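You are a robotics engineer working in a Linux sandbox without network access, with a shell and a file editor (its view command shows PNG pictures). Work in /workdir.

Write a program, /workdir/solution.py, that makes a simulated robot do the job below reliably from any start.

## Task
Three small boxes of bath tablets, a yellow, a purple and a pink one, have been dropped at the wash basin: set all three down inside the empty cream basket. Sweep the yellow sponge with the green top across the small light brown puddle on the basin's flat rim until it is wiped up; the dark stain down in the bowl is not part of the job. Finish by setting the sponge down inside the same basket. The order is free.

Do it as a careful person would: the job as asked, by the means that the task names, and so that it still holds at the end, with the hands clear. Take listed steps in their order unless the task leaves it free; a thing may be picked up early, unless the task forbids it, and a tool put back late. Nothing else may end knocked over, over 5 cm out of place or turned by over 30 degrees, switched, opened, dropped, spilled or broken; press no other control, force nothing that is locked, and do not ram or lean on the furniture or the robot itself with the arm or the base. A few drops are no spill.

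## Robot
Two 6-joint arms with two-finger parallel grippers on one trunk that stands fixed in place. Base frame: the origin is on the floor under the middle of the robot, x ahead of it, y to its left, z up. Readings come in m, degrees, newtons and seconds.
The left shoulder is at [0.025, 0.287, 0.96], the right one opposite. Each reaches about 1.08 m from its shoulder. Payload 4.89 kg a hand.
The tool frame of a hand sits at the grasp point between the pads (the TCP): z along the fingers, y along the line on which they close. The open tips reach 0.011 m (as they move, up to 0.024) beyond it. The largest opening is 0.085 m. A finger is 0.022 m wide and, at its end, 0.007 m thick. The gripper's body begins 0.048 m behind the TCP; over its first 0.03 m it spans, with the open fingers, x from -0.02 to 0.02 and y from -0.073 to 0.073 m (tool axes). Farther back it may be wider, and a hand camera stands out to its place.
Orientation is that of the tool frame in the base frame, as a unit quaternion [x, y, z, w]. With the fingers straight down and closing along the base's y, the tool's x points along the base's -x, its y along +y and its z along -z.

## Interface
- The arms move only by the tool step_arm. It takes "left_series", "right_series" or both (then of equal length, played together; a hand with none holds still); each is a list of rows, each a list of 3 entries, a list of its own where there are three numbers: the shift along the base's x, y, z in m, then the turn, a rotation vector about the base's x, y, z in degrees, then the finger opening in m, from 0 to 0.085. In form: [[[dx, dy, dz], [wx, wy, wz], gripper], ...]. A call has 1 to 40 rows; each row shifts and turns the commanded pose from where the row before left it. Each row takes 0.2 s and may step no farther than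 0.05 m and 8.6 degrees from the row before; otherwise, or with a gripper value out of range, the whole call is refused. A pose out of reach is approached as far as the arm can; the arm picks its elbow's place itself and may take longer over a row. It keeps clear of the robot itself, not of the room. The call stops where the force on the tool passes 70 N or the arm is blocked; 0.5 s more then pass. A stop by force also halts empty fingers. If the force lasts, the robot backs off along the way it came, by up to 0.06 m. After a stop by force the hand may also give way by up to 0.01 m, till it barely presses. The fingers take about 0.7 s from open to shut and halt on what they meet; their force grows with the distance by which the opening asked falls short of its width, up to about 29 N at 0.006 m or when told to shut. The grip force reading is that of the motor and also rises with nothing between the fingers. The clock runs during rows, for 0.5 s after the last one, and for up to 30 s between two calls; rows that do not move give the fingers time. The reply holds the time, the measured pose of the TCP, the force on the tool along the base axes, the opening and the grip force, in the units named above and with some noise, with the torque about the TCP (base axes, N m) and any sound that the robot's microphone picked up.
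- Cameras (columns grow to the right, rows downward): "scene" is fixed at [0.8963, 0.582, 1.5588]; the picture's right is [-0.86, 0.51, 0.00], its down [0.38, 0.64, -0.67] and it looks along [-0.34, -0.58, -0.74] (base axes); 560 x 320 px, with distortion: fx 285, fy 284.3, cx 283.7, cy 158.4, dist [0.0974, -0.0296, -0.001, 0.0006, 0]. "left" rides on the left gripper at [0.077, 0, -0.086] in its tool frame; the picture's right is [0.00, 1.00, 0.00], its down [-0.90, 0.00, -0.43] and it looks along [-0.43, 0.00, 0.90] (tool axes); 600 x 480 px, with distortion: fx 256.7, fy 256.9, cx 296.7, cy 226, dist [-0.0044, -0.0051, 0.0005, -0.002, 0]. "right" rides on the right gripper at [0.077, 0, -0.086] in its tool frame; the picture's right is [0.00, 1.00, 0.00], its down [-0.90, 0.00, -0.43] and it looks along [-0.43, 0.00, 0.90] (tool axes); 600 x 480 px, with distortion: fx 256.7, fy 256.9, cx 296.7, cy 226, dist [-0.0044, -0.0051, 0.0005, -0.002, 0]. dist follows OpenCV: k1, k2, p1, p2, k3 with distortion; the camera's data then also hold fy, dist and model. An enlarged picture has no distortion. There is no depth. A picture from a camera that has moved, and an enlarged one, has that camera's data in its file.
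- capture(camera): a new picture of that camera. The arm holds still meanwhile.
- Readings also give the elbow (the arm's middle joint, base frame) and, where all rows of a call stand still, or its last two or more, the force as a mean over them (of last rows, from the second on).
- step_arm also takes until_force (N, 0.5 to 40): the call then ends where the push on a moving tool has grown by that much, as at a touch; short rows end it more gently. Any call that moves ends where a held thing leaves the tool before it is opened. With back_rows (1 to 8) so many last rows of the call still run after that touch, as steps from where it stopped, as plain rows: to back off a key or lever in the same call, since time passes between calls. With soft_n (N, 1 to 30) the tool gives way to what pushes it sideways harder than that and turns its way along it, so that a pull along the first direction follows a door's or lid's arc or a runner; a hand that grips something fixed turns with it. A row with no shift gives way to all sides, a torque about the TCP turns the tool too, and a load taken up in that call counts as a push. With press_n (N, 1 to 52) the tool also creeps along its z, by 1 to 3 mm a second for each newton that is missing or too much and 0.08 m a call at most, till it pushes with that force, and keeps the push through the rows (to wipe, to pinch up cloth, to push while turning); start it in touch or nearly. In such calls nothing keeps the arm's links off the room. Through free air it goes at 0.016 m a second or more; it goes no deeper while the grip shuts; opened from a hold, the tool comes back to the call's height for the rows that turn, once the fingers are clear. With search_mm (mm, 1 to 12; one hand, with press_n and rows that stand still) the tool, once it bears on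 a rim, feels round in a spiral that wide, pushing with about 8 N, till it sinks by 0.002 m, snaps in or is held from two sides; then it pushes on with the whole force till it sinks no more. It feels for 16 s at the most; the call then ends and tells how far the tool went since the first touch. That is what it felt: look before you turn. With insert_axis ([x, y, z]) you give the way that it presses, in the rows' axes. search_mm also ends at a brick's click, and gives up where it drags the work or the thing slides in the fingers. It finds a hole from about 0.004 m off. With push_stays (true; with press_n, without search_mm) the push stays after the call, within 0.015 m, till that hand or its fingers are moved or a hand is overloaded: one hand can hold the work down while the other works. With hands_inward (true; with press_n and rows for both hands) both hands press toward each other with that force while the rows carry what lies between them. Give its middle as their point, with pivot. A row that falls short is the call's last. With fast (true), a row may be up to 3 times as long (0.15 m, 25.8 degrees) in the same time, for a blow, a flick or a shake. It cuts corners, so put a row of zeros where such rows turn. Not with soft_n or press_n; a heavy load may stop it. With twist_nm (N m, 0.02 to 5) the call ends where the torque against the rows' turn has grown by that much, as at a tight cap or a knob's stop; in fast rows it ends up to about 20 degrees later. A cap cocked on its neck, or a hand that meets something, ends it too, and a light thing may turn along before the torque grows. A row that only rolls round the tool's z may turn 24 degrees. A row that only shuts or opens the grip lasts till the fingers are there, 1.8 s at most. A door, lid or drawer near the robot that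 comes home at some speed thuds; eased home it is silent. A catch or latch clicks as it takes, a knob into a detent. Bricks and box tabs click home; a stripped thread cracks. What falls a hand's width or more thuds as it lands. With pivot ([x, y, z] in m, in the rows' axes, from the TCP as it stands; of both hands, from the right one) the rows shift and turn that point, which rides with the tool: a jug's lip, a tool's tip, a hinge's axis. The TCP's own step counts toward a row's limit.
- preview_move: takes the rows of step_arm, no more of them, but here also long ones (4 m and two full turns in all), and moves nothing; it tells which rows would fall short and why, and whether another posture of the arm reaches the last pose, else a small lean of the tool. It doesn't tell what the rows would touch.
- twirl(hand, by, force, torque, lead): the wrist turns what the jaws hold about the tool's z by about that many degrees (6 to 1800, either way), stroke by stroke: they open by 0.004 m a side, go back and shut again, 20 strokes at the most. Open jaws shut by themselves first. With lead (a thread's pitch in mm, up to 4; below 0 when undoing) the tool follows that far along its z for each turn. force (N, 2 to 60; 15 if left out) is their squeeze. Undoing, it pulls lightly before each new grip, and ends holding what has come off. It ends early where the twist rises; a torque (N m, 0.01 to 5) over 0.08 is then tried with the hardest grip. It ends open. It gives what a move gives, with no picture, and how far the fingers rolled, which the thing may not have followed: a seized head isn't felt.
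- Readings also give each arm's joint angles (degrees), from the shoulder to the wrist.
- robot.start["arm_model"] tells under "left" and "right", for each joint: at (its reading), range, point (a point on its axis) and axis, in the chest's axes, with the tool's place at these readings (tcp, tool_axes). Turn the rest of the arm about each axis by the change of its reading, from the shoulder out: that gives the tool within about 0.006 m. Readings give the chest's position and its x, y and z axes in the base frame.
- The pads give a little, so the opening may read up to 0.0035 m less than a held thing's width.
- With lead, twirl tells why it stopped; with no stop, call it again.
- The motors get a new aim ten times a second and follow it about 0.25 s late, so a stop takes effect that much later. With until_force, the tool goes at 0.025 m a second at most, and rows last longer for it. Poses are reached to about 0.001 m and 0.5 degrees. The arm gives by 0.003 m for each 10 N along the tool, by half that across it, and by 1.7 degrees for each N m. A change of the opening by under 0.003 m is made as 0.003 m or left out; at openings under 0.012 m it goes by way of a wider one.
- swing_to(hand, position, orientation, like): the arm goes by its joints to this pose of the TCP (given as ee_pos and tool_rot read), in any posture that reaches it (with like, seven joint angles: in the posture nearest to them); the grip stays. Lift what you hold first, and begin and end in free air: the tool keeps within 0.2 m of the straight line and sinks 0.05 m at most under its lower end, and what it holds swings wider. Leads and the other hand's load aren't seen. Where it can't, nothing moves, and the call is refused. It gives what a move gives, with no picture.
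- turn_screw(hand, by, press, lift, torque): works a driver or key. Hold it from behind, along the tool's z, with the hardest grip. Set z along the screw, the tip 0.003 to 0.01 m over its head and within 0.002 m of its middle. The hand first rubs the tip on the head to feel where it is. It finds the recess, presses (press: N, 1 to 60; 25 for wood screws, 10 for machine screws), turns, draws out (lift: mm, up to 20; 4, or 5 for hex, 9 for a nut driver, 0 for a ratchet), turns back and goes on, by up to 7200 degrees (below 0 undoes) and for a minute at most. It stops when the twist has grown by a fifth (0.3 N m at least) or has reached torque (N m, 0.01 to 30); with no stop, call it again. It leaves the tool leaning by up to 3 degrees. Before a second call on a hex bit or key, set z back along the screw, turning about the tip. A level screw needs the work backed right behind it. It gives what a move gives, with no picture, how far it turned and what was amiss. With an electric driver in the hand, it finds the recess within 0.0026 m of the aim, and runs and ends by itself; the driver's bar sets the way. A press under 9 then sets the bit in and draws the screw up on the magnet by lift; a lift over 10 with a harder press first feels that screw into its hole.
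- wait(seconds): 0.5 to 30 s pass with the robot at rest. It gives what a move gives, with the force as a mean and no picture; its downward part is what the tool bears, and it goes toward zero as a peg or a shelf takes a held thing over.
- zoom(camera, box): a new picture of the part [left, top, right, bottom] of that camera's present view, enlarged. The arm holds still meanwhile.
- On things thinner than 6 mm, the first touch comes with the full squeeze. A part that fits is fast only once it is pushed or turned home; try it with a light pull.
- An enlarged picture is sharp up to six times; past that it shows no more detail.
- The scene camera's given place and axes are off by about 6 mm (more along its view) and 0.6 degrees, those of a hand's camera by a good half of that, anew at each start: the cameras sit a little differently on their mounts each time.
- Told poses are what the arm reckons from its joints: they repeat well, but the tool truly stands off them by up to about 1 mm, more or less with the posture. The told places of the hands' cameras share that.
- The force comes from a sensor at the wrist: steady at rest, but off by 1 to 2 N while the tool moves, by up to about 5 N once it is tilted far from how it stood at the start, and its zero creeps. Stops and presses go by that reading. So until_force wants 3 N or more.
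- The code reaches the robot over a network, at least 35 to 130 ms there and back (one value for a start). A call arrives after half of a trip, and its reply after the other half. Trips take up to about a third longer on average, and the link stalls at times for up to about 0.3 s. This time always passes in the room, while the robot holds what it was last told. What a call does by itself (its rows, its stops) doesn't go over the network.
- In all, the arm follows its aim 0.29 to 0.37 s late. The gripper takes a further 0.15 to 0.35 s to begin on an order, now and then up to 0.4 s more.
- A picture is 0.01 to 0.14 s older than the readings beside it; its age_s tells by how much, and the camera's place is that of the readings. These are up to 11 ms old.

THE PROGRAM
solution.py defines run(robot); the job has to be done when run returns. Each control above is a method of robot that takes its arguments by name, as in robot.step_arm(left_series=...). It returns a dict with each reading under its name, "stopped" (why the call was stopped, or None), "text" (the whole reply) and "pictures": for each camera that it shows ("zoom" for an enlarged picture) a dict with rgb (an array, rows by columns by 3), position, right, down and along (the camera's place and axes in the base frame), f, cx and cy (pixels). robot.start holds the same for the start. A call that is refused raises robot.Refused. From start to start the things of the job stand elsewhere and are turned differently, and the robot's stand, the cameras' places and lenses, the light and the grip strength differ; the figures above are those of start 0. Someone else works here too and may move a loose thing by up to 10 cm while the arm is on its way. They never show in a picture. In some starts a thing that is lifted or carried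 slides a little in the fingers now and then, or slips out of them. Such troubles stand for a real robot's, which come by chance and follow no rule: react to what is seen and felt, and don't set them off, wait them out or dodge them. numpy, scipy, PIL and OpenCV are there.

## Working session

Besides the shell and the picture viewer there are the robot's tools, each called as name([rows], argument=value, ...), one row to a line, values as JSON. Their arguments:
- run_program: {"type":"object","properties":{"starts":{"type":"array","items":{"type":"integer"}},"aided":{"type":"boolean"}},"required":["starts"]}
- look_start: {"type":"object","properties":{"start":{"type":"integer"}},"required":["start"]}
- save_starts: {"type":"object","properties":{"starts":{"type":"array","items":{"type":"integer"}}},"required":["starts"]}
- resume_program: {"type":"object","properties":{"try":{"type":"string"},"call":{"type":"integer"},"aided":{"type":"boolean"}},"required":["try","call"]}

Start 0 reads:
time_s: 0.0
left_ee_pos: [0.5385, 0.156, 1.0906]
left_tool_rot: [0.0, 1.0, 0.0, 0.0]
left_contact_force: [0.0, 0.0, 0.0]
left_ft_torque: [0.0, 0.0, 0.0]
left_opening: 0.0852
left_grasp_force: 0.1
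left_joint angles: [14.7, 5.5, 0.0, 91.9, 97.4, 90.0, 14.7]
left_elbow: [0.0979, 0.403, 1.3829]
right_ee_pos: [0.5002, -0.2516, 1.1402]
right_tool_rot: [0.0, 1.0, 0.0, -0.001]
right_contact_force: [0.0, 0.0, 0.0]
right_ft_torque: [0.0, 0.0, 0.0]
right_opening: 0.0852
right_grasp_force: 0.1
right_joint angles: [4.4, -5.4, 0.0, 95.5, 90.0, 90.0, 4.4]
right_elbow: [0.0199, -0.4159, 1.3829]
chest position: [0.0001, -0.0001, 0.96]
chest axes: [[1.0, -0.0002, 0.0], [0.0002, 1.0, 0.0], [0.0, 0.0, 1.0]]
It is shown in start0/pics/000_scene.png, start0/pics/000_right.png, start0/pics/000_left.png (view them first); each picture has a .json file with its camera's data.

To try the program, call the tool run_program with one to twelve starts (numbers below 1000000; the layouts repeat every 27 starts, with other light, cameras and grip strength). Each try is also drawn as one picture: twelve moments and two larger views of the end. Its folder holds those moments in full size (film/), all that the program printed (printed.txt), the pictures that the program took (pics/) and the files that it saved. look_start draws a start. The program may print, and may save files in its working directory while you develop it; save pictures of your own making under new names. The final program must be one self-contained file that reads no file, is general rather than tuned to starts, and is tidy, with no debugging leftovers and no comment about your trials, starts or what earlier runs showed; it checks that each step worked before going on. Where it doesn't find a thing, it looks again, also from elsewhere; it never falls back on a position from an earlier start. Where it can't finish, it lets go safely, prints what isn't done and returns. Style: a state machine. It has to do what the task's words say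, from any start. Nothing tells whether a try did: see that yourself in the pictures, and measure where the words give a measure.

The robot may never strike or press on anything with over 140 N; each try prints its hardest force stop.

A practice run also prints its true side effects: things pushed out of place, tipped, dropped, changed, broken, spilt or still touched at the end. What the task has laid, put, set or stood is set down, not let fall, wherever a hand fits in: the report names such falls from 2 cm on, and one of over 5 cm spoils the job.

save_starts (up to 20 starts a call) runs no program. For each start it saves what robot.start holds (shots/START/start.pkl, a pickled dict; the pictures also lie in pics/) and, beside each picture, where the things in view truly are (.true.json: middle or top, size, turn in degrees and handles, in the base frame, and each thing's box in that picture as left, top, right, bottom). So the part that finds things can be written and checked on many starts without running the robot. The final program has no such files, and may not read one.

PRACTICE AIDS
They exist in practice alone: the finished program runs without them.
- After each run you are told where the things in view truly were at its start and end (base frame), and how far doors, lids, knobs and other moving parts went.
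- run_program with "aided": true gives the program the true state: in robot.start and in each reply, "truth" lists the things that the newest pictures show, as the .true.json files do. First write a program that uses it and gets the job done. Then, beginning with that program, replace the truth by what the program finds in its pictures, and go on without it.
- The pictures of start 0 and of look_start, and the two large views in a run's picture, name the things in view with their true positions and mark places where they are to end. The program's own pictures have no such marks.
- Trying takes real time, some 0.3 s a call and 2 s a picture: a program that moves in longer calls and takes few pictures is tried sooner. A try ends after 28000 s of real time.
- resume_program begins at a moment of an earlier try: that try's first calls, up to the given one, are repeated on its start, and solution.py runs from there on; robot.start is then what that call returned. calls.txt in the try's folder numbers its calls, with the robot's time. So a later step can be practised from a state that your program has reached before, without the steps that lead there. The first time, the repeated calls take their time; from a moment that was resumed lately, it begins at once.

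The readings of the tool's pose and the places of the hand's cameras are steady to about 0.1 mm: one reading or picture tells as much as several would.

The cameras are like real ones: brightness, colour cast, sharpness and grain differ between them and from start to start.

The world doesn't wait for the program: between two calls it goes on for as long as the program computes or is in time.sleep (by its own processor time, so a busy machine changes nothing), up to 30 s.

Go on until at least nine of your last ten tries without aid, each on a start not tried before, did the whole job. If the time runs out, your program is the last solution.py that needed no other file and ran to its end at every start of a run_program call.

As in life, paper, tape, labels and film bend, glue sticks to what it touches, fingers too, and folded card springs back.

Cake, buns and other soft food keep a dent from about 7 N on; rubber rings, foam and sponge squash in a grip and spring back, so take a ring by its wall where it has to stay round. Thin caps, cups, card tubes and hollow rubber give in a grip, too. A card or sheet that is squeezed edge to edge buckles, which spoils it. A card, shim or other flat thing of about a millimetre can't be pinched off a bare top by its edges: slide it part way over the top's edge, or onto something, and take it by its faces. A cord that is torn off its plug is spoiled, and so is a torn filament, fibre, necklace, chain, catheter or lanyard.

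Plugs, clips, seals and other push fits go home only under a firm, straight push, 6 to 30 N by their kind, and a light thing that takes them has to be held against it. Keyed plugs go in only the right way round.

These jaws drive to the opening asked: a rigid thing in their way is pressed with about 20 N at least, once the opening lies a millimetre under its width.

```bash
cd /workdir; ls -laR . | head -50; cat start0/pics/*.json; nproc; free -g; python3 -V; python3 -c "import cv2, numpy, scipy; print(cv2.__version__, numpy.__version__, scipy.__version__)"; pip list 2>/dev/null
```

```text
.:
total 16
drwxr-xr-x  4 agent agent 4096 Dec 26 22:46 .
drwxr-xr-x 22 root  root  4096 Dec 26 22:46 ..
drwxr-xr-x  2 agent agent 4096 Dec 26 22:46 pics
drwxr-xr-x  3 agent agent 4096 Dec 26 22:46 start0

./pics:
total 8
drwxr-xr-x 2 agent agent 4096 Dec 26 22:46 .
drwxr-xr-x 4 agent agent 4096 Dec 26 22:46 ..

./start0:
total 12
drwxr-xr-x 3 agent agent 4096 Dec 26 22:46 .
drwxr-xr-x 4 agent agent 4096 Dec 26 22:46 ..
drwxr-xr-x 2 agent agent 4096 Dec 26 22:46 pics

./start0/pics:
total 1052
drwxr-xr-x 2 agent agent   4096 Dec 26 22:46 .
drwxr-xr-x 3 agent agent   4096 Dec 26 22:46 ..
-rw-r--r-- 1 agent agent    273 Jan  1  1970 000_left.json
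-rw-r--r-- 1 agent agent 419015 Jan  1  1970 000_left.png
-rw-r--r-- 1 agent agent    276 Jan  1  1970 000_right.json
-rw-r--r-- 1 agent agent 353465 Jan  1  1970 000_right.png
-rw-r--r-- 1 agent agent    275 Jan  1  1970 000_scene.json
-rw-r--r-- 1 agent agent 276136 Jan  1  1970 000_scene.png
{"position": [0.4615, 0.1545, 1.1758], "right": [0.0009, 1.0, -0.0005], "down": [0.9023, -0.0005, 0.431], "along": [0.431, -0.0009, -0.9023], "f": 256.7, "cx": 296.7, "cy": 226.0, "fy": 256.9, "dist": [-0.0044, -0.0051, 0.0005, -0.002, 0], "model": "radial", "age_s": 0.02}{"position": [0.4233, -0.2512, 1.2258], "right": [0.0001, 1.0, -0.0001], "down": [0.9032, -0.0001, 0.4293], "along": [0.4293, -0.0001, -0.9032], "f": 256.7, "cx": 296.7, "cy": 226.0, "fy": 256.9, "dist": [-0.0044, -0.0051, 0.0005, -0.002, 0], "model": "radial", "age_s": 0.02}{"position": [0.8963, 0.582, 1.5588], "right": [-0.8577, 0.5141, 0.0], "down": [0.3814, 0.6363, -0.6706], "along": [-0.3448, -0.5751, -0.7419], "f": 285.0, "cx": 283.7, "cy": 158.4, "fy": 284.3, "dist": [0.0974, -0.0296, -0.001, 0.0006, 0], "model": "radial", "age_s": 0.037}2
               total        used        free      shared  buff/cache   available
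Mem:               3           0           3           0           0           3
Swap:              0           0           0
Python 3.13.15
4.12.0 2.3.5 1.16.1
```

View /workdir/start0/pics/000_scene.png

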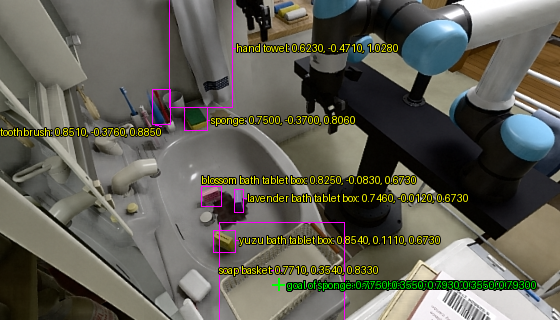

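View /workdir/start0/pics/000_left.png

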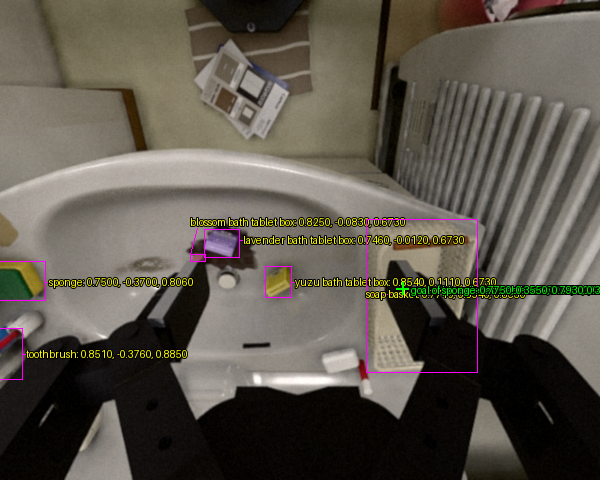

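View /workdir/start0/pics/000_right.png

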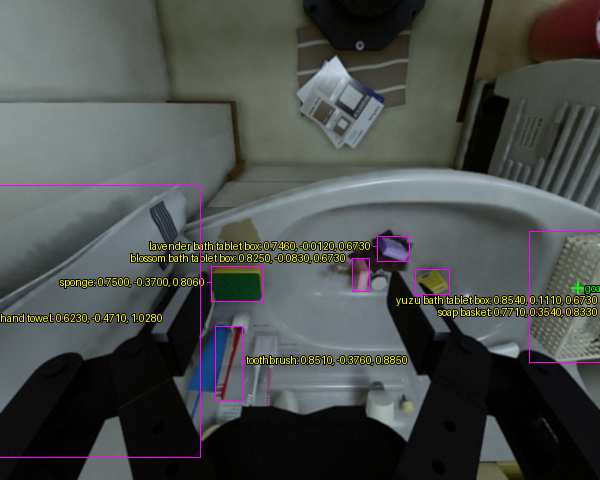

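save_starts(starts=[0,1,2,3,4,5,6,7,8,9,10,11,12,13,14,15,16,17,18,19])

```text
shots/0: start.pkl, pics/000_scene.true.json, pics/000_right.true.json, pics/000_left.true.json
shots/1: start.pkl, pics/000_scene.true.json, pics/000_right.true.json, pics/000_left.true.json
shots/2: start.pkl, pics/000_scene.true.json, pics/000_right.true.json, pics/000_left.true.json
shots/3: start.pkl, pics/000_scene.true.json, pics/000_right.true.json, pics/000_left.true.json
shots/4: start.pkl, pics/000_scene.true.json, pics/000_right.true.json, pics/000_left.true.json
shots/5: start.pkl, pics/000_scene.true.json, pics/000_right.true.json, pics/000_left.true.json
shots/6: start.pkl, pics/000_scene.true.json, pics/000_right.true.json, pics/000_left.true.json
shots/7: start.pkl, pics/000_scene.true.json, pics/000_right.true.json, pics/000_left.true.json
shots/8: start.pkl, pics/000_scene.true.json, pics/000_right.true.json, pics/000_left.true.json
shots/9: start.pkl, pics/000_scene.true.json, pics/000_right.true.json, pics/000_left.true.json
shots/10: start.pkl, pics/000_scene.true.json, pics/000_right.true.json, pics/000_left.true.json
shots/11: start.pkl, pics/000_scene.true.json, pics/000_right.true.json, pics/000_left.true.json
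shots/12: start.pkl, pics/000_scene.true.json, pics/000_right.true.json, pics/000_left.true.json
shots/13: start.pkl, pics/000_scene.true.json, pics/000_right.true.json, pics/000_left.true.json
shots/14: start.pkl, pics/000_scene.true.json, pics/000_right.true.json, pics/000_left.true.json
shots/15: start.pkl, pics/000_scene.true.json, pics/000_right.true.json, pics/000_left.true.json
shots/16: start.pkl, pics/000_scene.true.json, pics/000_right.true.json, pics/000_left.true.json
shots/17: start.pkl, pics/000_scene.true.json, pics/000_right.true.json, pics/000_left.true.json
shots/18: start.pkl, pics/000_scene.true.json, pics/000_right.true.json, pics/000_left.true.json
shots/19: start.pkl, pics/000_scene.true.json, pics/000_right.true.json, pics/000_left.true.json
```

save_starts(starts=[20,21,22,23,24,25,26])

```text
shots/20: start.pkl, pics/000_scene.true.json, pics/000_right.true.json, pics/000_left.true.json
shots/21: start.pkl, pics/000_scene.true.json, pics/000_right.true.json, pics/000_left.true.json
shots/22: start.pkl, pics/000_scene.true.json, pics/000_right.true.json, pics/000_left.true.json
shots/23: start.pkl, pics/000_scene.true.json, pics/000_right.true.json, pics/000_left.true.json
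shots/24: start.pkl, pics/000_scene.true.json, pics/000_right.true.json, pics/000_left.true.json
shots/25: start.pkl, pics/000_scene.true.json, pics/000_right.true.json, pics/000_left.true.json
shots/26: start.pkl, pics/000_scene.true.json, pics/000_right.true.json, pics/000_left.true.json
```

```bash
cd /workdir; ls shots/0 shots/0/pics; cat shots/0/pics/*.true.json; python3 -c "
import pickle
d=pickle.load(open('shots/0/start.pkl','rb'))
for k,v in d.items():
    if k=='pictures':
        for c,p in v.items(): print(c,{a:(b if a!='rgb' else b.shape) for a,b in p.items()})
    else: print(k,repr(v))
"
```

```text
shots/0:
pics
start.pkl

shots/0/pics:
000_left.json
000_left.png
000_left.true.json
000_right.json
000_right.png
000_right.true.json
000_scene.json
000_scene.png
000_scene.true.json
{"time_s": 0.0, "things": [{"name": "yuzu bath tablet box", "centre": [0.854, 0.111, 0.673], "size": [0.06, 0.022, 0.06], "yaw": 123.0, "tilt": 0, "foot_top_z": [0.643, 0.703], "box": [265, 266, 291, 297]}, {"name": "soap basket", "top": [0.775, 0.355, 0.793], "size": [0.11, 0.24], "yaw": -84.0}, {"name": "lavender bath tablet box", "centre": [0.746, -0.012, 0.673], "size": [0.06, 0.022, 0.06], "yaw": -111.0, "tilt": 0, "foot_top_z": [0.643, 0.703], "box": [204, 229, 239, 257]}, {"name": "blossom bath tablet box", "centre": [0.825, -0.083, 0.673], "size": [0.06, 0.022, 0.06], "yaw": 177.0, "tilt": 0, "foot_top_z": [0.643, 0.703], "box": [190, 254, 205, 261]}, {"name": "sponge", "centre": [0.75, -0.37, 0.806], "corners": [[0.78, -0.415, 0.793], [0.78, -0.325, 0.793], [0.72, -0.325, 0.793], [0.72, -0.415, 0.819]], "top_z": 0.822, "box": [-36, 261, 45, 300]}, {"name": "hand towel", "centre": [0.623, -0.471, 1.028], "corners": [[0.694, -0.484, 1.131], [0.677, -0.441, 0.791], [0.548,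 -0.46, 0.904], [0.555, -0.482, 1.222]], "top_z": 1.259, "own_corners": [[0.677, -0.441, 0.791], [0.555, -0.466, 0.771], [0.555, -0.475, 0.836], [0.686, -0.483, 0.842]], "lies_open": 0.05}, {"name": "soap basket", "centre": [0.771, 0.354, 0.833], "size": [0.135, 0.278, 0.086], "yaw": -84.0, "tilt": 0, "foot_top_z": [0.79, 0.876], "box": [366, 219, 477, 372]}, {"name": "toothbrush", "centre": [0.851, -0.376, 0.885], "size": [0.01, 0.017, 0.175], "yaw": 10.0, "tilt": 0, "foot_top_z": [0.798, 0.973], "box": [-36, 328, 22, 379]}]}{"time_s": 0.0, "things": [{"name": "yuzu bath tablet box", "centre": [0.854, 0.111, 0.673], "size": [0.06, 0.022, 0.06], "yaw": 123.0, "tilt": 0, "foot_top_z": [0.643, 0.703], "box": [415, 269, 449, 294]}, {"name": "soap basket", "top": [0.775, 0.355, 0.793], "size": [0.11, 0.24], "yaw": -84.0}, {"name": "lavender bath tablet box", "centre": [0.746, -0.012, 0.673], "size": [0.06, 0.022, 0.06], "yaw": -111.0, "tilt": 0, "foot_top_z": [0.643, 0.703], "box": [377, 236, 409, 261]}, {"name": "blossom bath tablet box", "centre": [0.825, -0.083, 0.673], "size": [0.06, 0.022, 0.06], "yaw": 177.0, "tilt": 0, "foot_top_z": [0.643, 0.703], "box": [352, 258, 369, 291]}, {"name": "sponge", "centre": [0.75, -0.37, 0.806], "corners": [[0.78, -0.415, 0.793], [0.78, -0.325, 0.793], [0.72, -0.325, 0.793], [0.72, -0.415, 0.819]], "top_z": 0.822, "box": [211, 266, 263, 301]}, {"name": "hand towel", "centre": [0.623, -0.471, 1.028], "corners": [[0.694, -0.484, 1.131], [0.677, -0.441, 0.791], [0.548, -0.46, 0.904], [0.555, -0.482, 1.222]], "top_z": 1.259, "own_corners": [[0.677, -0.441, 0.791], [0.555, -0.466, 0.771], [0.555, -0.475, 0.836], [0.686, -0.483, 0.842]], "lies_open": 0.05, "box": [-36, 185, 200, 457]}, {"name": "soap basket", "centre": [0.771, 0.354, 0.833],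 "size": [0.135, 0.278, 0.086], "yaw": -84.0, "tilt": 0, "foot_top_z": [0.79, 0.876], "box": [529, 231, 625, 362]}, {"name": "toothbrush", "centre": [0.851, -0.376, 0.885], "size": [0.01, 0.017, 0.175], "yaw": 10.0, "tilt": 0, "foot_top_z": [0.798, 0.973], "box": [215, 326, 242, 400]}]}{"time_s": 0.0, "things": [{"name": "yuzu bath tablet box", "centre": [0.854, 0.111, 0.673], "size": [0.06, 0.022, 0.06], "yaw": 123.0, "tilt": 0, "foot_top_z": [0.643, 0.703], "box": [213, 230, 235, 252]}, {"name": "soap basket", "top": [0.775, 0.355, 0.793], "size": [0.11, 0.24], "yaw": -84.0}, {"name": "lavender bath tablet box", "centre": [0.746, -0.012, 0.673], "size": [0.06, 0.022, 0.06], "yaw": -111.0, "tilt": 0, "foot_top_z": [0.643, 0.703], "box": [234, 189, 243, 212]}, {"name": "blossom bath tablet box", "centre": [0.825, -0.083, 0.673], "size": [0.06, 0.022, 0.06], "yaw": 177.0, "tilt": 0, "foot_top_z": [0.643, 0.703], "box": [201, 186, 221, 206]}, {"name": "sponge", "centre": [0.75, -0.37, 0.806], "corners": [[0.78, -0.415, 0.793], [0.78, -0.325, 0.793], [0.72, -0.325, 0.793], [0.72, -0.415, 0.819]], "top_z": 0.822, "box": [184, 107, 207, 130]}, {"name": "hand towel", "centre": [0.623, -0.471, 1.028], "corners": [[0.694, -0.484, 1.131], [0.677, -0.441, 0.791], [0.548, -0.46, 0.904], [0.555, -0.482, 1.222]], "top_z": 1.259, "own_corners": [[0.677, -0.441, 0.791], [0.555, -0.466, 0.771], [0.555, -0.475, 0.836], [0.686, -0.483, 0.842]], "lies_open": 0.05, "box": [169, -7, 232, 107]}, {"name": "soap basket", "centre": [0.771, 0.354, 0.833], "size": [0.135, 0.278, 0.086], "yaw": -84.0, "tilt": 0, "foot_top_z": [0.79, 0.876], "box": [219, 222, 344, 322]}, {"name": "toothbrush", "centre": [0.851, -0.376, 0.885], "size": [0.01, 0.017, 0.175], "yaw": 10.0, "tilt": 0, "foot_top_z": [0.798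, 0.973], "box": [152, 89, 170, 124]}]}stopped None
text 'time_s: 0.0\nleft_ee_pos: [0.5385, 0.156, 1.0906]\nleft_tool_rot: [0.0, 1.0, 0.0, 0.0]\nleft_contact_force: [0.0, 0.0, 0.0]\nleft_ft_torque: [0.0, 0.0, 0.0]\nleft_opening: 0.0852\nleft_grasp_force: 0.1\nleft_joint angles: [14.7, 5.5, 0.0, 91.9, 97.4, 90.0, 14.7]\nleft_elbow: [0.0979, 0.403, 1.3829]\nright_ee_pos: [0.5002, -0.2516, 1.1402]\nright_tool_rot: [0.0, 1.0, 0.0, -0.001]\nright_contact_force: [0.0, 0.0, 0.0]\nright_ft_torque: [0.0, 0.0, 0.0]\nright_opening: 0.0852\nright_grasp_force: 0.1\nright_joint angles: [4.4, -5.4, 0.0, 95.5, 90.0, 90.0, 4.4]\nright_elbow: [0.0199, -0.4159, 1.3829]\nchest position: [0.0001, -0.0001, 0.96]\nchest axes: [[1.0, -0.0002, 0.0], [0.0002, 1.0, 0.0], [0.0, 0.0, 1.0]]'
time_s 0.0
left_ee_pos [0.5385, 0.156, 1.0906]
left_tool_rot [0.0, 1.0, 0.0, 0.0]
left_contact_force [0.0, 0.0, 0.0]
left_ft_torque [0.0, 0.0, 0.0]
left_opening 0.0852
left_grasp_force 0.1
left_joint angles [14.7, 5.5, 0.0, 91.9, 97.4, 90.0, 14.7]
left_elbow [0.0979, 0.403, 1.3829]
right_ee_pos [0.5002, -0.2516, 1.1402]
right_tool_rot [0.0, 1.0, 0.0, -0.001]
right_contact_force [0.0, 0.0, 0.0]
right_ft_torque [0.0, 0.0, 0.0]
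right_opening 0.0852
right_grasp_force 0.1
right_joint angles [4.4, -5.4, 0.0, 95.5, 90.0, 90.0, 4.4]
right_elbow [0.0199, -0.4159, 1.3829]
chest position [0.0001, -0.0001, 0.96]
chest axes [[1.0, -0.0002, 0.0], [0.0002, 1.0, 0.0], [0.0, 0.0, 1.0]]
scene {'position': array([0.8963, 0.582 , 1.5588]), 'right': array([-0.8577,  0.5141,  0.    ]), 'down': array([ 0.3814,  0.6363, -0.6706]), 'along': array([-0.3448, -0.5751, -0.7419]), 'f': 285.0, 'cx': 283.7, 'cy': 158.4, 'fy': 284.3, 'dist': array([ 0.0974, -0.0296, -0.001 ,  0.0006,  0.    ]), 'model': 'radial', 'age_s': 0.037, 'rgb': (320, 560, 3)}
right {'position': array([ 0.4233, -0.2512,  1.2258]), 'right': array([ 1.e-04,  1.e+00, -1.e-04]), 'down': array([ 9.032e-01, -1.000e-04,  4.293e-01]), 'along': array([ 4.293e-01, -1.000e-04, -9.032e-01]), 'f': 256.7, 'cx': 296.7, 'cy': 226.0, 'fy': 256.9, 'dist': array([-0.0044, -0.0051,  0.0005, -0.002 ,  0.    ]), 'model': 'radial', 'age_s': 0.02, 'rgb': (480, 600, 3)}
left {'position': array([0.4615, 0.1545, 1.1758]), 'right': array([ 9.e-04,  1.e+00, -5.e-04]), 'down': array([ 9.023e-01, -5.000e-04,  4.310e-01]), 'along': array([ 4.310e-01, -9.000e-04, -9.023e-01]), 'f': 256.7, 'cx': 296.7, 'cy': 226.0, 'fy': 256.9, 'dist': array([-0.0044, -0.0051,  0.0005, -0.002 ,  0.    ]), 'model': 'radial', 'age_s': 0.02, 'rgb': (480, 600, 3)}
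arm_model {'left': {'at': [14.68, 5.5, 0.0, 91.88, 97.42, 89.98, 14.69], 'range': [[-170.0, 170.0], [-95.0, 112.0], [0.0, 0.0], [2.0, 164.0], [-66.0, 273.0], [-170.0, 170.0], [-175.0, 175.0]], 'point': [[0.06, 0.42, 0.0], [0.025, 0.2865, 0.0], [0.025, 0.2865, 0.0], [0.0976, 0.4029, 0.423], [0.4737, 0.3044, 0.3727], [0.4415, 0.1816, 0.3727], [0.5383, 0.1562, 0.2728]], 'axis': [[0.0, 0.0, -1.0], [0.2533, 0.9674, 0.0], [0.0, 0.0, 0.0], [0.2533, 0.9674, 0.0], [-0.2533, -0.9674, 0.0], [0.9674, -0.2533, 0.0007], [-0.0006, 0.0004, 1.0]], 'slides': [False, False, False, False, False, False, False], 'tcp': [0.5384, 0.1561, 0.1307], 'tool_axes': [[-1.0, -0.0002, -0.0006], [-0.0002, 1.0, -0.0004], [0.0006, -0.0004, -1.0]]}, 'right': {'at': [4.44, -5.37, 0.0, 95.45, 90.01, 89.99, 4.39], 'range': [[-170.0, 170.0], [-95.0, 112.0], [0.0, 0.0], [2.0, 164.0], [-66.0, 273.0], [-170.0, 170.0], [-175.0, 175.0]], 'point': [[0.06, -0.42, 0.0], [0.0493, -0.2824, 0.0], [0.0493, -0.2824, 0.0], [0.0198, -0.4161, 0.4231], [0.4107, -0.3858, 0.4225], [0.4008, -0.2591, 0.4225], [0.5004, -0.2514, 0.3224]], 'axis': [[0.0, 0.0, 1.0], [-0.0774, 0.997, 0.0], [0.0, 0.0, 0.0], [-0.0774, 0.997, 0.0], [0.0774, -0.997, 0.0], [-0.997, -0.0774, 0.0014], [-0.0014, 0.0001, -1.0]], 'slides': [False, False, False, False, False, False, False], 'tcp': [0.5002, -0.2514, 0.1804], 'tool_axes': [[-1.0, -0.0008, 0.0014], [-0.0008, 1.0, 0.0002], [-0.0014, 0.0001, -1.0]]}}
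```

```bash
cd /workdir; mkdir -p dev; cat > dev/tab.py <<'E'
import json,pickle,glob,sys,os
for s in sorted(int(x) for x in os.listdir('shots')):
    d=pickle.load(open(f'shots/{s}/start.pkl','rb'))
    th={}
    for c in ['left','right','scene']:
        for t in json.load(open(f'shots/{s}/pics/000_{c}.true.json'))['things']:
            th[t['name']+('_top' if 'top' in t else '')]=t
    print('==',s,'L',d['left_ee_pos'],'R',d['right_ee_pos'],'cam',d['pictures']['scene']['position'], d['chest position'])
    for k,t in sorted(th.items()):
        print('   ',k,{a:b for a,b in t.items() if a not in('name','box','own_corners','lies_open') and not (k=='hand towel' and a=='corners')})
E
python3 dev/tab.py | head -150
```

```text
== 0 L [0.5385, 0.156, 1.0906] R [0.5002, -0.2516, 1.1402] cam [0.8963 0.582  1.5588] [0.0001, -0.0001, 0.96]
    blossom bath tablet box {'centre': [0.825, -0.083, 0.673], 'size': [0.06, 0.022, 0.06], 'yaw': 177.0, 'tilt': 0, 'foot_top_z': [0.643, 0.703]}
    hand towel {'centre': [0.623, -0.471, 1.028], 'top_z': 1.259}
    lavender bath tablet box {'centre': [0.746, -0.012, 0.673], 'size': [0.06, 0.022, 0.06], 'yaw': -111.0, 'tilt': 0, 'foot_top_z': [0.643, 0.703]}
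    soap basket {'centre': [0.771, 0.354, 0.833], 'size': [0.135, 0.278, 0.086], 'yaw': -84.0, 'tilt': 0, 'foot_top_z': [0.79, 0.876]}
    soap basket_top {'top': [0.775, 0.355, 0.793], 'size': [0.11, 0.24], 'yaw': -84.0}
    sponge {'centre': [0.75, -0.37, 0.806], 'corners': [[0.78, -0.415, 0.793], [0.78, -0.325, 0.793], [0.72, -0.325, 0.793], [0.72, -0.415, 0.819]], 'top_z': 0.822}
    toothbrush {'centre': [0.851, -0.376, 0.885], 'size': [0.01, 0.017, 0.175], 'yaw': 10.0, 'tilt': 0, 'foot_top_z': [0.798, 0.973]}
    yuzu bath tablet box {'centre': [0.854, 0.111, 0.673], 'size': [0.06, 0.022, 0.06], 'yaw': 123.0, 'tilt': 0, 'foot_top_z': [0.643, 0.703]}
== 1 L [0.5306, 0.1803, 1.059] R [0.5592, -0.394, 1.0698] cam [0.5961 0.6587 1.4693] [-0.0, -0.0001, 0.96]
    blossom bath tablet box {'centre': [0.796, -0.113, 0.673], 'size': [0.06, 0.022, 0.06], 'yaw': -114.0, 'tilt': 0, 'foot_top_z': [0.643, 0.703]}
    clear toothbrush stand {'centre': [0.915, -0.368, 0.82], 'size': [0.056, 0.03, 0.06], 'yaw': -90.0, 'tilt': 0, 'foot_top_z': [0.79, 0.85]}
    hand towel {'centre': [0.623, -0.521, 1.028], 'top_z': 1.259}
    lavender bath tablet box {'centre': [0.692, -0.091, 0.673], 'size': [0.06, 0.022, 0.06], 'yaw': -132.0, 'tilt': 0, 'foot_top_z': [0.643, 0.703]}
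    rinsing cup {'centre': [0.795, -0.505, 0.833], 'size': [0.074, 0.07, 0.085], 'yaw': -90.0, 'tilt': 0, 'foot_top_z': [0.79, 0.875]}
    soap basket {'centre': [0.771, 0.304, 0.833], 'size': [0.135, 0.278, 0.086], 'yaw': -84.0, 'tilt': 0, 'foot_top_z': [0.79, 0.876]}
    soap basket_top {'top': [0.775, 0.305, 0.793], 'size': [0.11, 0.24], 'yaw': -84.0}
    sponge {'centre': [0.75, -0.42, 0.806], 'corners': [[0.78, -0.465, 0.793], [0.78, -0.375, 0.793], [0.72, -0.375, 0.793], [0.72, -0.465, 0.819]], 'top_z': 0.822}
    toothbrush {'centre': [0.942, -0.497, 0.885], 'size': [0.01, 0.017, 0.175], 'yaw': -50.0, 'tilt': 0, 'foot_top_z': [0.798, 0.973]}
    toothpaste tube {'centre': [0.875, -0.468, 0.867], 'size': [0.05, 0.034, 0.155], 'yaw': -100.0, 'tilt': 0, 'foot_top_z': [0.79, 0.945]}
    white toothbrush stand {'centre': [0.85, -0.422, 0.812], 'size': [0.03, 0.03, 0.045], 'yaw': -80.0, 'tilt': 0, 'foot_top_z': [0.79, 0.835]}
    yuzu bath tablet box {'centre': [0.815, -0.014, 0.673], 'size': [0.06, 0.022, 0.06], 'yaw': -125.0, 'tilt': 0, 'foot_top_z': [0.643, 0.703]}
== 2 L [0.5997, 0.1855, 1.0831] R [0.496, -0.3286, 1.0939] cam [0.9145 0.5739 1.5589] [-0.0002, -0.0001, 0.96]
    blossom bath tablet box {'centre': [0.85, -0.118, 0.673], 'size': [0.06, 0.022, 0.06], 'yaw': 180.0, 'tilt': 0, 'foot_top_z': [0.643, 0.703]}
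    hand towel {'centre': [0.623, -0.47, 1.028], 'top_z': 1.259}
    lavender bath tablet box {'centre': [0.691, -0.035, 0.673], 'size': [0.06, 0.022, 0.06], 'yaw': -164.0, 'tilt': 0, 'foot_top_z': [0.643, 0.703]}
    mirror heater switch {'centre': [1.003, 0.228, 1.179], 'handles': [[0.998, 0.228, 1.186]], 'moves': 'turns', 'axis': [0.0, 1.0, 0.0], 'pivot': [1.006, 0.228, 1.18], 'now': -10.0, 'shut_open': [-10.0, 10.0]}
    mirror light switch {'centre': [1.003, 0.228, 1.214], 'handles': [[0.998, 0.228, 1.221]], 'moves': 'turns', 'axis': [0.0, 1.0, 0.0], 'pivot': [1.006, 0.228, 1.215], 'now': -10.0, 'shut_open': [-10.0, 10.0]}
    rinsing cup {'centre': [0.795, -0.455, 0.833], 'size': [0.074, 0.07, 0.085], 'yaw': -90.0, 'tilt': 0, 'foot_top_z': [0.79, 0.875]}
    soap basket {'centre': [0.771, 0.355, 0.833], 'size': [0.135, 0.278, 0.086], 'yaw': -84.0, 'tilt': 0, 'foot_top_z': [0.79, 0.876]}
    soap basket_top {'top': [0.775, 0.355, 0.793], 'size': [0.11, 0.24], 'yaw': -84.0}
    sponge {'centre': [0.75, -0.37, 0.806], 'corners': [[0.78, -0.415, 0.793], [0.78, -0.325, 0.793], [0.72, -0.325, 0.793], [0.72, -0.415, 0.819]], 'top_z': 0.822}
    toothbrush {'centre': [0.851, -0.375, 0.885], 'size': [0.01, 0.017, 0.175], 'yaw': 10.0, 'tilt': 0, 'foot_top_z': [0.798, 0.973]}
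    yuzu bath tablet box {'centre': [0.821, 0.043, 0.673], 'size': [0.06, 0.022, 0.06], 'yaw': -149.0, 'tilt': 0, 'foot_top_z': [0.643, 0.703]}
== 3 L [0.5532, 0.088, 1.056] R [0.5523, -0.3966, 1.1126] cam [0.9695 0.6287 1.4182] [0.0001, -0.0, 0.96]
    blossom bath tablet box {'centre': [0.807, -0.176, 0.673], 'size': [0.06, 0.022, 0.06], 'yaw': -35.0, 'tilt': 0, 'foot_top_z': [0.643, 0.703]}
    hand towel {'centre': [0.623, -0.521, 1.028], 'top_z': 1.259}
    lavender bath tablet box {'centre': [0.729, -0.119, 0.673], 'size': [0.06, 0.022, 0.06], 'yaw': 116.0, 'tilt': 0, 'foot_top_z': [0.643, 0.703]}
    rinsing cup {'centre': [0.795, -0.505, 0.833], 'size': [0.074, 0.07, 0.085], 'yaw': -90.0, 'tilt': 0, 'foot_top_z': [0.79, 0.875]}
    soap basket {'centre': [0.771, 0.304, 0.833], 'size': [0.135, 0.278, 0.086], 'yaw': -84.0, 'tilt': 0, 'foot_top_z': [0.79, 0.876]}
    soap basket_top {'top': [0.775, 0.305, 0.793], 'size': [0.11, 0.24], 'yaw': -84.0}
    sponge {'centre': [0.75, -0.42, 0.806], 'corners': [[0.78, -0.465, 0.793], [0.78, -0.375, 0.793], [0.72, -0.375, 0.793], [0.72, -0.465, 0.819]], 'top_z': 0.822}
    toothbrush {'centre': [0.911, -0.355, 0.875], 'size': [0.01, 0.017, 0.155], 'yaw': -90.0, 'tilt': 0, 'foot_top_z': [0.798, 0.953]}
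    toothpaste tube {'centre': [0.875, -0.468, 0.867], 'size': [0.05, 0.034, 0.155], 'yaw': -100.0, 'tilt': 0, 'foot_top_z': [0.79, 0.945]}
    white toothbrush stand {'centre': [0.85, -0.422, 0.812], 'size': [0.03, 0.03, 0.045], 'yaw': -80.0, 'tilt': 0, 'foot_top_z': [0.79, 0.835]}
    yuzu bath tablet box {'centre': [0.78, 0.024, 0.673], 'size': [0.06, 0.022, 0.06], 'yaw': 19.0, 'tilt': 0, 'foot_top_z': [0.643, 0.703]}
== 4 L [0.5587, 0.0491, 1.0713] R [0.5139, -0.3954, 1.0917] cam [0.7111 0.6393 1.4544] [0.0001, 0.0, 0.9598]
    blossom bath tablet box {'centre': [0.796, -0.238, 0.673], 'size': [0.06, 0.022, 0.06], 'yaw': -28.0, 'tilt': 0, 'foot_top_z': [0.643, 0.703]}
    hand towel {'centre': [0.623, -0.571, 1.028], 'top_z': 1.259}
    lavender bath tablet box {'centre': [0.729, -0.112, 0.673], 'size': [0.06, 0.022, 0.06], 'yaw': 153.0, 'tilt': 0, 'foot_top_z': [0.643, 0.703]}
    rinsing cup {'centre': [0.795, -0.555, 0.833], 'size': [0.074, 0.07, 0.085], 'yaw': -90.0, 'tilt': 0, 'foot_top_z': [0.79, 0.875]}
    soap basket {'centre': [0.771, 0.254, 0.833], 'size': [0.135, 0.278, 0.086], 'yaw': -84.0, 'tilt': 0, 'foot_top_z': [0.79, 0.876]}
    soap basket_top {'top': [0.775, 0.255, 0.793], 'size': [0.11, 0.24], 'yaw': -84.0}
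    sponge {'centre': [0.75, -0.47, 0.806], 'corners': [[0.78, -0.515, 0.793], [0.78, -0.425, 0.793], [0.72, -0.425, 0.793], [0.72, -0.515, 0.819]], 'top_z': 0.822}
    toothbrush {'centre': [0.851, -0.476, 0.885], 'size': [0.01, 0.017, 0.175], 'yaw': 10.0, 'tilt': 0, 'foot_top_z': [0.798, 0.973]}
    toothpaste tube {'centre': [0.875, -0.518, 0.867], 'size': [0.05, 0.034, 0.155], 'yaw': -100.0, 'tilt': 0, 'foot_top_z': [0.79, 0.945]}
    white toothbrush stand {'centre': [0.85, -0.472, 0.812], 'size': [0.03, 0.03, 0.045], 'yaw': -80.0, 'tilt': 0, 'foot_top_z': [0.79, 0.835]}
    yuzu bath tablet box {'centre': [0.832, -0.095, 0.673], 'size': [0.06, 0.022, 0.06], 'yaw': -123.0, 'tilt': 0, 'foot_top_z': [0.643, 0.703]}
== 5 L [0.4664, 0.0881, 1.1516] R [0.5586, -0.3974, 1.0943] cam [0.8779 0.5011 1.5695] [0.0, 0.0, 0.9599]
    blossom bath tablet box {'centre': [0.799, -0.17, 0.673], 'size': [0.06, 0.022, 0.06], 'yaw': 161.0, 'tilt': 0, 'foot_top_z': [0.643, 0.703]}
    hand towel {'centre': [0.623, -0.571, 1.028], 'top_z': 1.259}
    lavender bath tablet box {'centre': [0.679, -0.133, 0.673], 'size': [0.06, 0.022, 0.06], 'yaw': 176.0, 'tilt': 0, 'foot_top_z': [0.643, 0.703]}
    rinsing cup {'centre': [0.795, -0.555, 0.833], 'size': [0.074, 0.07, 0.085], 'yaw': -90.0, 'tilt': 0, 'foot_top_z': [0.79, 0.875]}
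    soap basket_top {'top': [0.775, 0.255, 0.793], 'size': [0.11, 0.24], 'yaw': -84.0}
    sponge {'centre': [0.75, -0.47, 0.806], 'corners': [[0.78, -0.515, 0.793], [0.78, -0.425, 0.793], [0.72, -0.425, 0.793], [0.72, -0.515, 0.819]], 'top_z': 0.822}
    toothbrush {'centre': [0.913, -0.435, 0.875], 'size': [0.01, 0.017, 0.155], 'yaw': -30.0, 'tilt': 0, 'foot_top_z': [0.798, 0.953]}
    toothpaste tube {'centre': [0.875, -0.518, 0.867], 'size': [0.05, 0.034, 0.155], 'yaw': -100.0, 'tilt': 0, 'foot_top_z': [0.79, 0.945]}
    washer power button {'centre': [0.424, 0.492, 0.98], 'handles': [[0.423, 0.492, 0.982]], 'moves': 'slides', 'axis': [0.65, 0.0, -0.76], 'now': -0.0, 'shut_open': [0.0, 0.003]}
    white toothbrush stand {'centre': [0.85, -0.472, 0.812], 'size': [0.03, 0.03, 0.045], 'yaw': -80.0, 'tilt': 0, 'foot_top_z': [0.79, 0.835]}
    yuzu bath tablet box {'centre': [0.792, -0.104, 0.673], 'size': [0.06, 0.022, 0.06], 'yaw': 158.0, 'tilt': 0, 'foot_top_z': [0.643, 0.703]}
== 6 L [0.5447, 0.1322, 1.1237] R [0.4904, -0.271, 1.068] cam [0.8316 0.4734 1.6274] [-0.0001, -0.0, 0.9599]
    blossom bath tablet box {'centre': [0.778, -0.178, 0.673], 'size': [0.06, 0.022, 0.06], 'yaw': 128.0, 'tilt': 0, 'foot_top_z': [0.643, 0.703]}
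    hand towel {'centre': [0.623, -0.52, 1.028], 'top_z': 1.259}
    lavender bath tablet box {'centre': [0.706, -0.062, 0.673], 'size': [0.06, 0.022, 0.06], 'yaw': -2.0, 'tilt': 0, 'foot_top_z': [0.643, 0.703]}
    soap basket {'centre': [0.771, 0.305, 0.833], 'size': [0.135, 0.278, 0.086], 'yaw': -84.0, 'tilt': 0, 'foot_top_z': [0.79, 0.876]}
    soap basket_top {'top': [0.775, 0.305, 0.793], 'size': [0.11, 0.24], 'yaw': -84.0}
    sponge {'centre': [0.75, -0.42, 0.806], 'corners': [[0.78, -0.465, 0.793], [0.78, -0.375, 0.793], [0.72, -0.375, 0.793], [0.72, -0.465, 0.819]], 'top_z': 0.822}
    toothbrush {'centre': [0.851, -0.425, 0.885], 'size': [0.01, 0.017, 0.175], 'yaw': 10.0, 'tilt': 0, 'foot_top_z': [0.798, 0.973]}
    yuzu bath tablet box {'centre': [0.833, 0.063, 0.673], 'size': [0.06, 0.022, 0.06], 'yaw': -138.0, 'tilt': 0, 'foot_top_z': [0.643, 0.703]}
== 7 L [0.556, 0.0715, 1.1081] R [0.5498, -0.3131, 1.1396] cam [0.8696 0.4626 1.6267] [-0.0, 0.0, 0.9599]
    blossom bath tablet box {'centre': [0.864, -0.19, 0.673], 'size': [0.06, 0.022, 0.06], 'yaw': 106.0, 'tilt': 0, 'foot_top_z': [0.643, 0.703]}
    hand towel {'centre': [0.623, -0.521, 1.028], 'top_z': 1.259}
    lavender bath tablet box {'centre': [0.72, -0.061, 0.673], 'size': [0.06, 0.022, 0.06], 'yaw': -101.0, 'tilt': 0, 'foot_top_z': [0.643, 0.703]}
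    rinsing cup {'centre': [0.795, -0.505, 0.833], 'size': [0.074, 0.07, 0.085], 'yaw': -90.0, 'tilt': 0, 'foot_top_z': [0.79, 0.875]}
    soap basket {'centre': [0.771, 0.304, 0.833], 'size': [0.135, 0.278, 0.086], 'yaw': -84.0, 'tilt': 0, 'foot_top_z': [0.79, 0.876]}
    soap basket_top {'top': [0.775, 0.305, 0.793], 'size': [0.11, 0.24], 'yaw': -84.0}
    sponge {'centre': [0.75, -0.42, 0.806], 'corners': [[0.78, -0.465, 0.793], [0.78, -0.375, 0.793], [0.72, -0.375, 0.793], [0.72, -0.465, 0.819]], 'top_z': 0.822}
    toothbrush {'centre': [0.911, -0.355, 0.875], 'size': [0.01, 0.017, 0.155], 'yaw': -90.0, 'tilt': 0, 'foot_top_z': [0.798, 0.953]}
    yuzu bath tablet box {'centre': [0.807, -0.026, 0.673], 'size': [0.06, 0.022, 0.06], 'yaw': 159.0, 'tilt': 0, 'foot_top_z': [0.643, 0.703]}
== 8 L [0.555, 0.0771, 1.0879] R [0.5553, -0.4527, 1.1475] cam [0.8508 0.3968 1.6645] [0.0001, -0.0001, 0.9601]
    blossom bath tablet box {'centre': [0.781, -0.234, 0.673], 'size': [0.06, 0.022, 0.06], 'yaw': -135.0, 'tilt': 0, 'foot_top_z': [0.643, 0.703]}
    hand towel {'centre': [0.623, -0.57, 1.028], 'top_z': 1.259}
    lavender bath tablet box {'centre': [0.685, -0.129, 0.673], 'size': [0.06, 0.022, 0.06], 'yaw': -91.0, 'tilt': 0, 'foot_top_z': [0.643, 0.703]}
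    rinsing cup {'centre': [0.795, -0.555, 0.833], 'size': [0.074, 0.07, 0.085], 'yaw': -90.0, 'tilt': 0, 'foot_top_z': [0.79, 0.875]}
    soap basket {'centre': [0.771, 0.255, 0.833], 'size': [0.135, 0.278, 0.086], 'yaw': -84.0, 'tilt': 0, 'foot_top_z': [0.79, 0.876]}
    soap basket_top {'top': [0.775, 0.255, 0.793], 'size': [0.11, 0.24], 'yaw': -84.0}
    sponge {'centre': [0.75, -0.47, 0.806], 'corners': [[0.78, -0.515, 0.793], [0.78, -0.425, 0.793], [0.72, -0.425, 0.793], [0.72, -0.515, 0.819]], 'top_z': 0.822}
    toothbrush {'centre': [0.913, -0.435, 0.875], 'size': [0.01, 0.017, 0.155], 'yaw': -30.0, 'tilt': 0, 'foot_top_z': [0.798, 0.953]}
    toothpaste tube {'centre': [0.875, -0.518, 0.867], 'size': [0.05, 0.034, 0.155], 'yaw': -100.0, 'tilt': 0, 'foot_top_z': [0.79, 0.945]}
    washer power button {'centre': [0.424, 0.492, 0.98], 'handles': [[0.423, 0.492, 0.982]], 'moves': 'slides', 'axis': [0.65, 0.0, -0.76], 'now': -0.0, 'shut_open': [0.0, 0.003]}
    white toothbrush stand {'centre': [0.85, -0.472, 0.812], 'size': [0.03, 0.03, 0.045], 'yaw': -80.0, 'tilt': 0, 'foot_top_z': [0.79, 0.835]}
    yuzu bath tablet box {'centre': [0.793, -0.114, 0.673], 'size': [0.06, 0.022, 0.06], 'yaw': -47.0, 'tilt': 0, 'foot_top_z': [0.643, 0.703]}
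== 9 L [0.5544, 0.0814, 1.0855] R [0.5443, -0.3845, 1.0861] cam [0.6239 0.6604 1.4151] [-0.0, -0.0, 0.96]
    blossom bath tablet box {'centre': [0.789, -0.173, 0.673], 'size': [0.06, 0.022, 0.06], 'yaw': -40.0, 'tilt': 0, 'foot_top_z': [0.643, 0.703]}
    hand towel {'centre': [0.623, -0.571, 1.028], 'top_z': 1.259}
    lavender bath tablet box {'centre': [0.689, -0.13, 0.673], 'size': [0.06, 0.022, 0.06], 'yaw': 170.0, 'tilt': 0, 'foot_top_z': [0.643, 0.703]}
    rinsing cup {'centre': [0.795, -0.555, 0.833], 'size': [0.074, 0.07, 0.085], 'yaw': -90.0, 'tilt': 0, 'foot_top_z': [0.79, 0.875]}
    soap basket {'centre': [0.771, 0.254, 0.833], 'size': [0.135, 0.278, 0.086], 'yaw': -84.0, 'tilt': 0, 'foot_top_z': [0.79, 0.876]}
    soap basket_top {'top': [0.775, 0.255, 0.793], 'size': [0.11, 0.24], 'yaw': -84.0}
    sponge {'centre': [0.75, -0.47, 0.806], 'corners': [[0.78, -0.515, 0.793], [0.78, -0.425, 0.793], [0.72, -0.425, 0.793], [0.72, -0.515, 0.819]], 'top_z': 0.822}
    toothbrush {'centre': [0.913, -0.435, 0.875], 'size': [0.01, 0.017, 0.155], 'yaw': -30.0, 'tilt': 0, 'foot_top_z': [0.798, 0.953]}
    toothpaste tube {'centre': [0.875, -0.518, 0.867], 'size': [0.05, 0.034, 0.155], 'yaw': -100.0, 'tilt': 0, 'foot_top_z': [0.79, 0.945]}
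    white toothbrush stand {'centre': [0.85, -0.472, 0.812], 'size': [0.03, 0.03, 0.045], 'yaw': -80.0, 'tilt': 0, 'foot_top_z': [0.79, 0.835]}
    yuzu bath tablet box {'centre': [0.796, 0.008, 0.673], 'size': [0.06, 0.022, 0.06], 'yaw': -97.0, 'tilt': 0, 'foot_top_z': [0.643, 0.703]}
== 10 L [0.6458, 0.2337, 1.0856] R [0.4673, -0.3093, 1.0923] cam [0.9859 0.6938 1.3818] [0.0001, 0.0001, 0.9599]
    baby oil bottle {'centre': [1.049, 0.329, 1.19], 'size': [0.05, 0.032, 0.121], 'yaw': -91.0, 'tilt': 0, 'foot_top_z': [1.13, 1.251]}
    baby oil flip cap {'centre': [1.048, 0.329, 1.256], 'handles': [[1.033, 0.329, 1.256]], 'moves': 'turns', 'axis': [0.01, 1.0, 0.0], 'pivot': [1.062, 0.329, 1.251], 'now': -0.0, 'shut_open': [0.0, 150.0]}
    blossom bath tablet box {'centre': [0.834, -0.131, 0.673], 'size': [0.06, 0.022, 0.06], 'yaw': -120.0, 'tilt': 0, 'foot_top_z': [0.643, 0.703]}
    hand towel {'centre': [0.623, -0.47, 1.028], 'top_z': 1.259}
    lavender bath tablet box {'centre': [0.67, -0.049, 0.673], 'size': [0.06, 0.022, 0.06], 'yaw': -104.0, 'tilt': 0, 'foot_top_z': [0.643, 0.703]}
    lip balm stick {'centre': [0.99, 0.3, 0.824], 'size': [0.017, 0.017, 0.068], 'yaw': -90.0, 'tilt': 0, 'foot_top_z': [0.79, 0.858]}
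    rinsing cup {'centre': [0.795, -0.455, 0.833], 'size': [0.074, 0.07, 0.085], 'yaw': -90.0, 'tilt': 0, 'foot_top_z': [0.79, 0.875]}
    soap bar {'centre': [0.968, 0.25, 0.802], 'size': [0.075, 0.05, 0.024], 'yaw': -70.0, 'tilt': 0, 'foot_top_z': [0.79, 0.814]}
    soap basket {'centre': [0.771, 0.355, 0.833], 'size': [0.135, 0.278, 0.086], 'yaw': -84.0, 'tilt': 0, 'foot_top_z': [0.79, 0.876]}
    soap basket_top {'top': [0.775, 0.355, 0.793], 'size': [0.11, 0.24], 'yaw': -84.0}
    sponge {'centre': [0.75, -0.37, 0.806], 'corners': [[0.78, -0.415, 0.793], [0.78, -0.325, 0.793], [0.72, -0.325, 0.793], [0.72, -0.415, 0.819]], 'top_z': 0.822}
    toothbrush {'centre': [0.851, -0.375, 0.885], 'size': [0.01, 0.017, 0.175], 'yaw': 10.0, 'tilt': 0, 'foot_top_z': [0.798, 0.973]}
    yuzu bath tablet box {'centre': [0.799, -0.01, 0.673], 'size': [0.06, 0.022, 0.06], 'yaw': -44.0, 'tilt': 0, 'foot_top_z': [0.643, 0.703]}
== 11 L [0.5544, 0.0812, 1.0878] R [0.489, -0.2741, 1.0542] cam [0.8298 0.6379 1.4788] [-0.0, -0.0, 0.9599]
    blossom bath tablet box {'centre': [0.82, -0.171, 0.673], 'size': [0.06, 0.022, 0.06], 'yaw': 9.0, 'tilt': 0, 'foot_top_z': [0.643, 0.703]}
    hand towel {'centre': [0.623, -0.521, 1.028], 'top_z': 1.259}
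    lavender bath tablet box {'centre': [0.675, -0.116, 0.673], 'size': [0.06, 0.022, 0.06], 'yaw': -57.0, 'tilt': 0, 'foot_top_z': [0.643, 0.703]}
    rinsing cup {'centre': [0.795, -0.505, 0.833], 'size': [0.074, 0.07, 0.085], 'yaw': -90.0, 'tilt': 0, 'foot_top_z': [0.79, 0.875]}
    soap basket {'centre': [0.771, 0.304, 0.833], 'size': [0.135, 0.278, 0.086], 'yaw': -84.0, 'tilt': 0, 'foot_top_z': [0.79, 0.876]}
    soap basket_top {'top': [0.775, 0.305, 0.793], 'size': [0.11, 0.24], 'yaw': -84.0}
    sponge {'centre': [0.75, -0.42, 0.806], 'corners': [[0.78, -0.465, 0.793], [0.78, -0.375, 0.793], [0.72, -0.375, 0.793], [0.72, -0.465, 0.819]], 'top_z': 0.822}
    toothbrush {'centre': [0.851, -0.426, 0.885], 'size': [0.01, 0.017, 0.175], 'yaw': 10.0, 'tilt': 0, 'foot_top_z': [0.798, 0.973]}
    yuzu bath tablet box {'centre': [0.811, -0.06, 0.673], 'size': [0.06, 0.022, 0.06], 'yaw': 61.0, 'tilt': 0, 'foot_top_z': [0.643, 0.703]}
== 12 L [0.5463, 0.1266, 1.139] R [0.4673, -0.3092, 1.1013] cam [0.7953 0.6884 1.4108] [0.0001, -0.0, 0.96]
    blossom bath tablet box {'centre': [0.82, -0.136, 0.673], 'size': [0.06, 0.022, 0.06], 'yaw': -168.0, 'tilt': 0, 'foot_top_z': [0.643, 0.703]}
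    hand towel {'centre': [0.623, -0.521, 1.028], 'top_z': 1.259}
    lavender bath tablet box {'centre': [0.673, -0.072, 0.673], 'size': [0.06, 0.022, 0.06], 'yaw': 92.0, 'tilt': 0, 'foot_top_z': [0.643, 0.703]}
    soap basket {'centre': [0.771, 0.304, 0.833], 'size': [0.135, 0.278, 0.086], 'yaw': -84.0, 'tilt': 0, 'foot_top_z': [0.79, 0.876]}
    soap basket_top {'top': [0.775, 0.305, 0.793], 'size': [0.11, 0.24], 'yaw': -84.0}
    sponge {'centre': [0.75, -0.42, 0.806], 'corners': [[0.78, -0.465, 0.793], [0.78, -0.375, 0.793], [0.72, -0.375, 0.793], [0.72, -0.465, 0.819]], 'top_z': 0.822}
    yuzu bath tablet box {'centre': [0.773, 0.055, 0.673], 'size': [0.06, 0.022, 0.06], 'yaw': 98.0, 'tilt': 0, 'foot_top_z': [0.643, 0.703]}
== 13 L [0.5232, 0.2009, 1.1529] R [0.4713, -0.3038, 1.0601] cam [0.9507 0.5288 1.5813] [-0.0, 0.0001, 0.96]
    blossom bath tablet box {'centre': [0.861, -0.07, 0.673], 'size': [0.06, 0.022, 0.06], 'yaw': -148.0, 'tilt': 0, 'foot_top_z': [0.643, 0.703]}
    hand towel {'centre': [0.623, -0.47, 1.028], 'top_z': 1.259}
    lavender bath tablet box {'centre': [0.705, -0.026, 0.673], 'size': [0.06, 0.022, 0.06], 'yaw': 86.0, 'tilt': 0, 'foot_top_z': [0.643, 0.703]}Traceback (most recent call last):
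  File "/workdir/dev/tab.py", line 10, in <module>
    print('   ',k,{a:b for a,b in t.items() if a not in('name','box','own_corners','lies_open') and not (k=='hand towel' and a=='corners')})
    ~~~~~^^^^^^^^^^^^^^^^^^^^^^^^^^^^^^^^^^^^^^^^^^^^^^^^^^^^^^^^^^^^^^^^^^^^^^^^^^^^^^^^^^^^^^^^^^^^^^^^^^^^^^^^^^^^^^^^^^^^^^^^^^^^^^^^^^^
BrokenPipeError: [Errno 32] Broken pipe
```

```bash
cd /workdir; cat > dev/mont.py <<'E'
import pickle,sys,numpy as np,cv2
def mont(ims,cols):
    h,w=ims[0].shape[:2]
    while len(ims)%cols: ims.append(np.zeros_like(ims[0]))
    return np.vstack([np.hstack(ims[i:i+cols]) for i in range(0,len(ims),cols)])
if __name__=='__main__':
    cam=sys.argv[1]; out=sys.argv[2]; cols=int(sys.argv[3]); ims=[]
    for s in sys.argv[4:]:
        d=pickle.load(open(f'shots/{s}/start.pkl','rb'))
        im=d['pictures'][cam]['rgb'][:,:,::-1].copy()
        cv2.putText(im,s,(5,25),0,0.9,(0,0,255),2); ims.append(im)
    cv2.imwrite(out,mont(ims,cols))
E
python3 dev/mont.py scene dev/m1.png 3 0 1 2 3 4 5 6 7 8 9 10 11;python3 dev/mont.py right dev/m2.png 3 0 1 2 3 4 5 6 7 8
```

```text
(no output)
```

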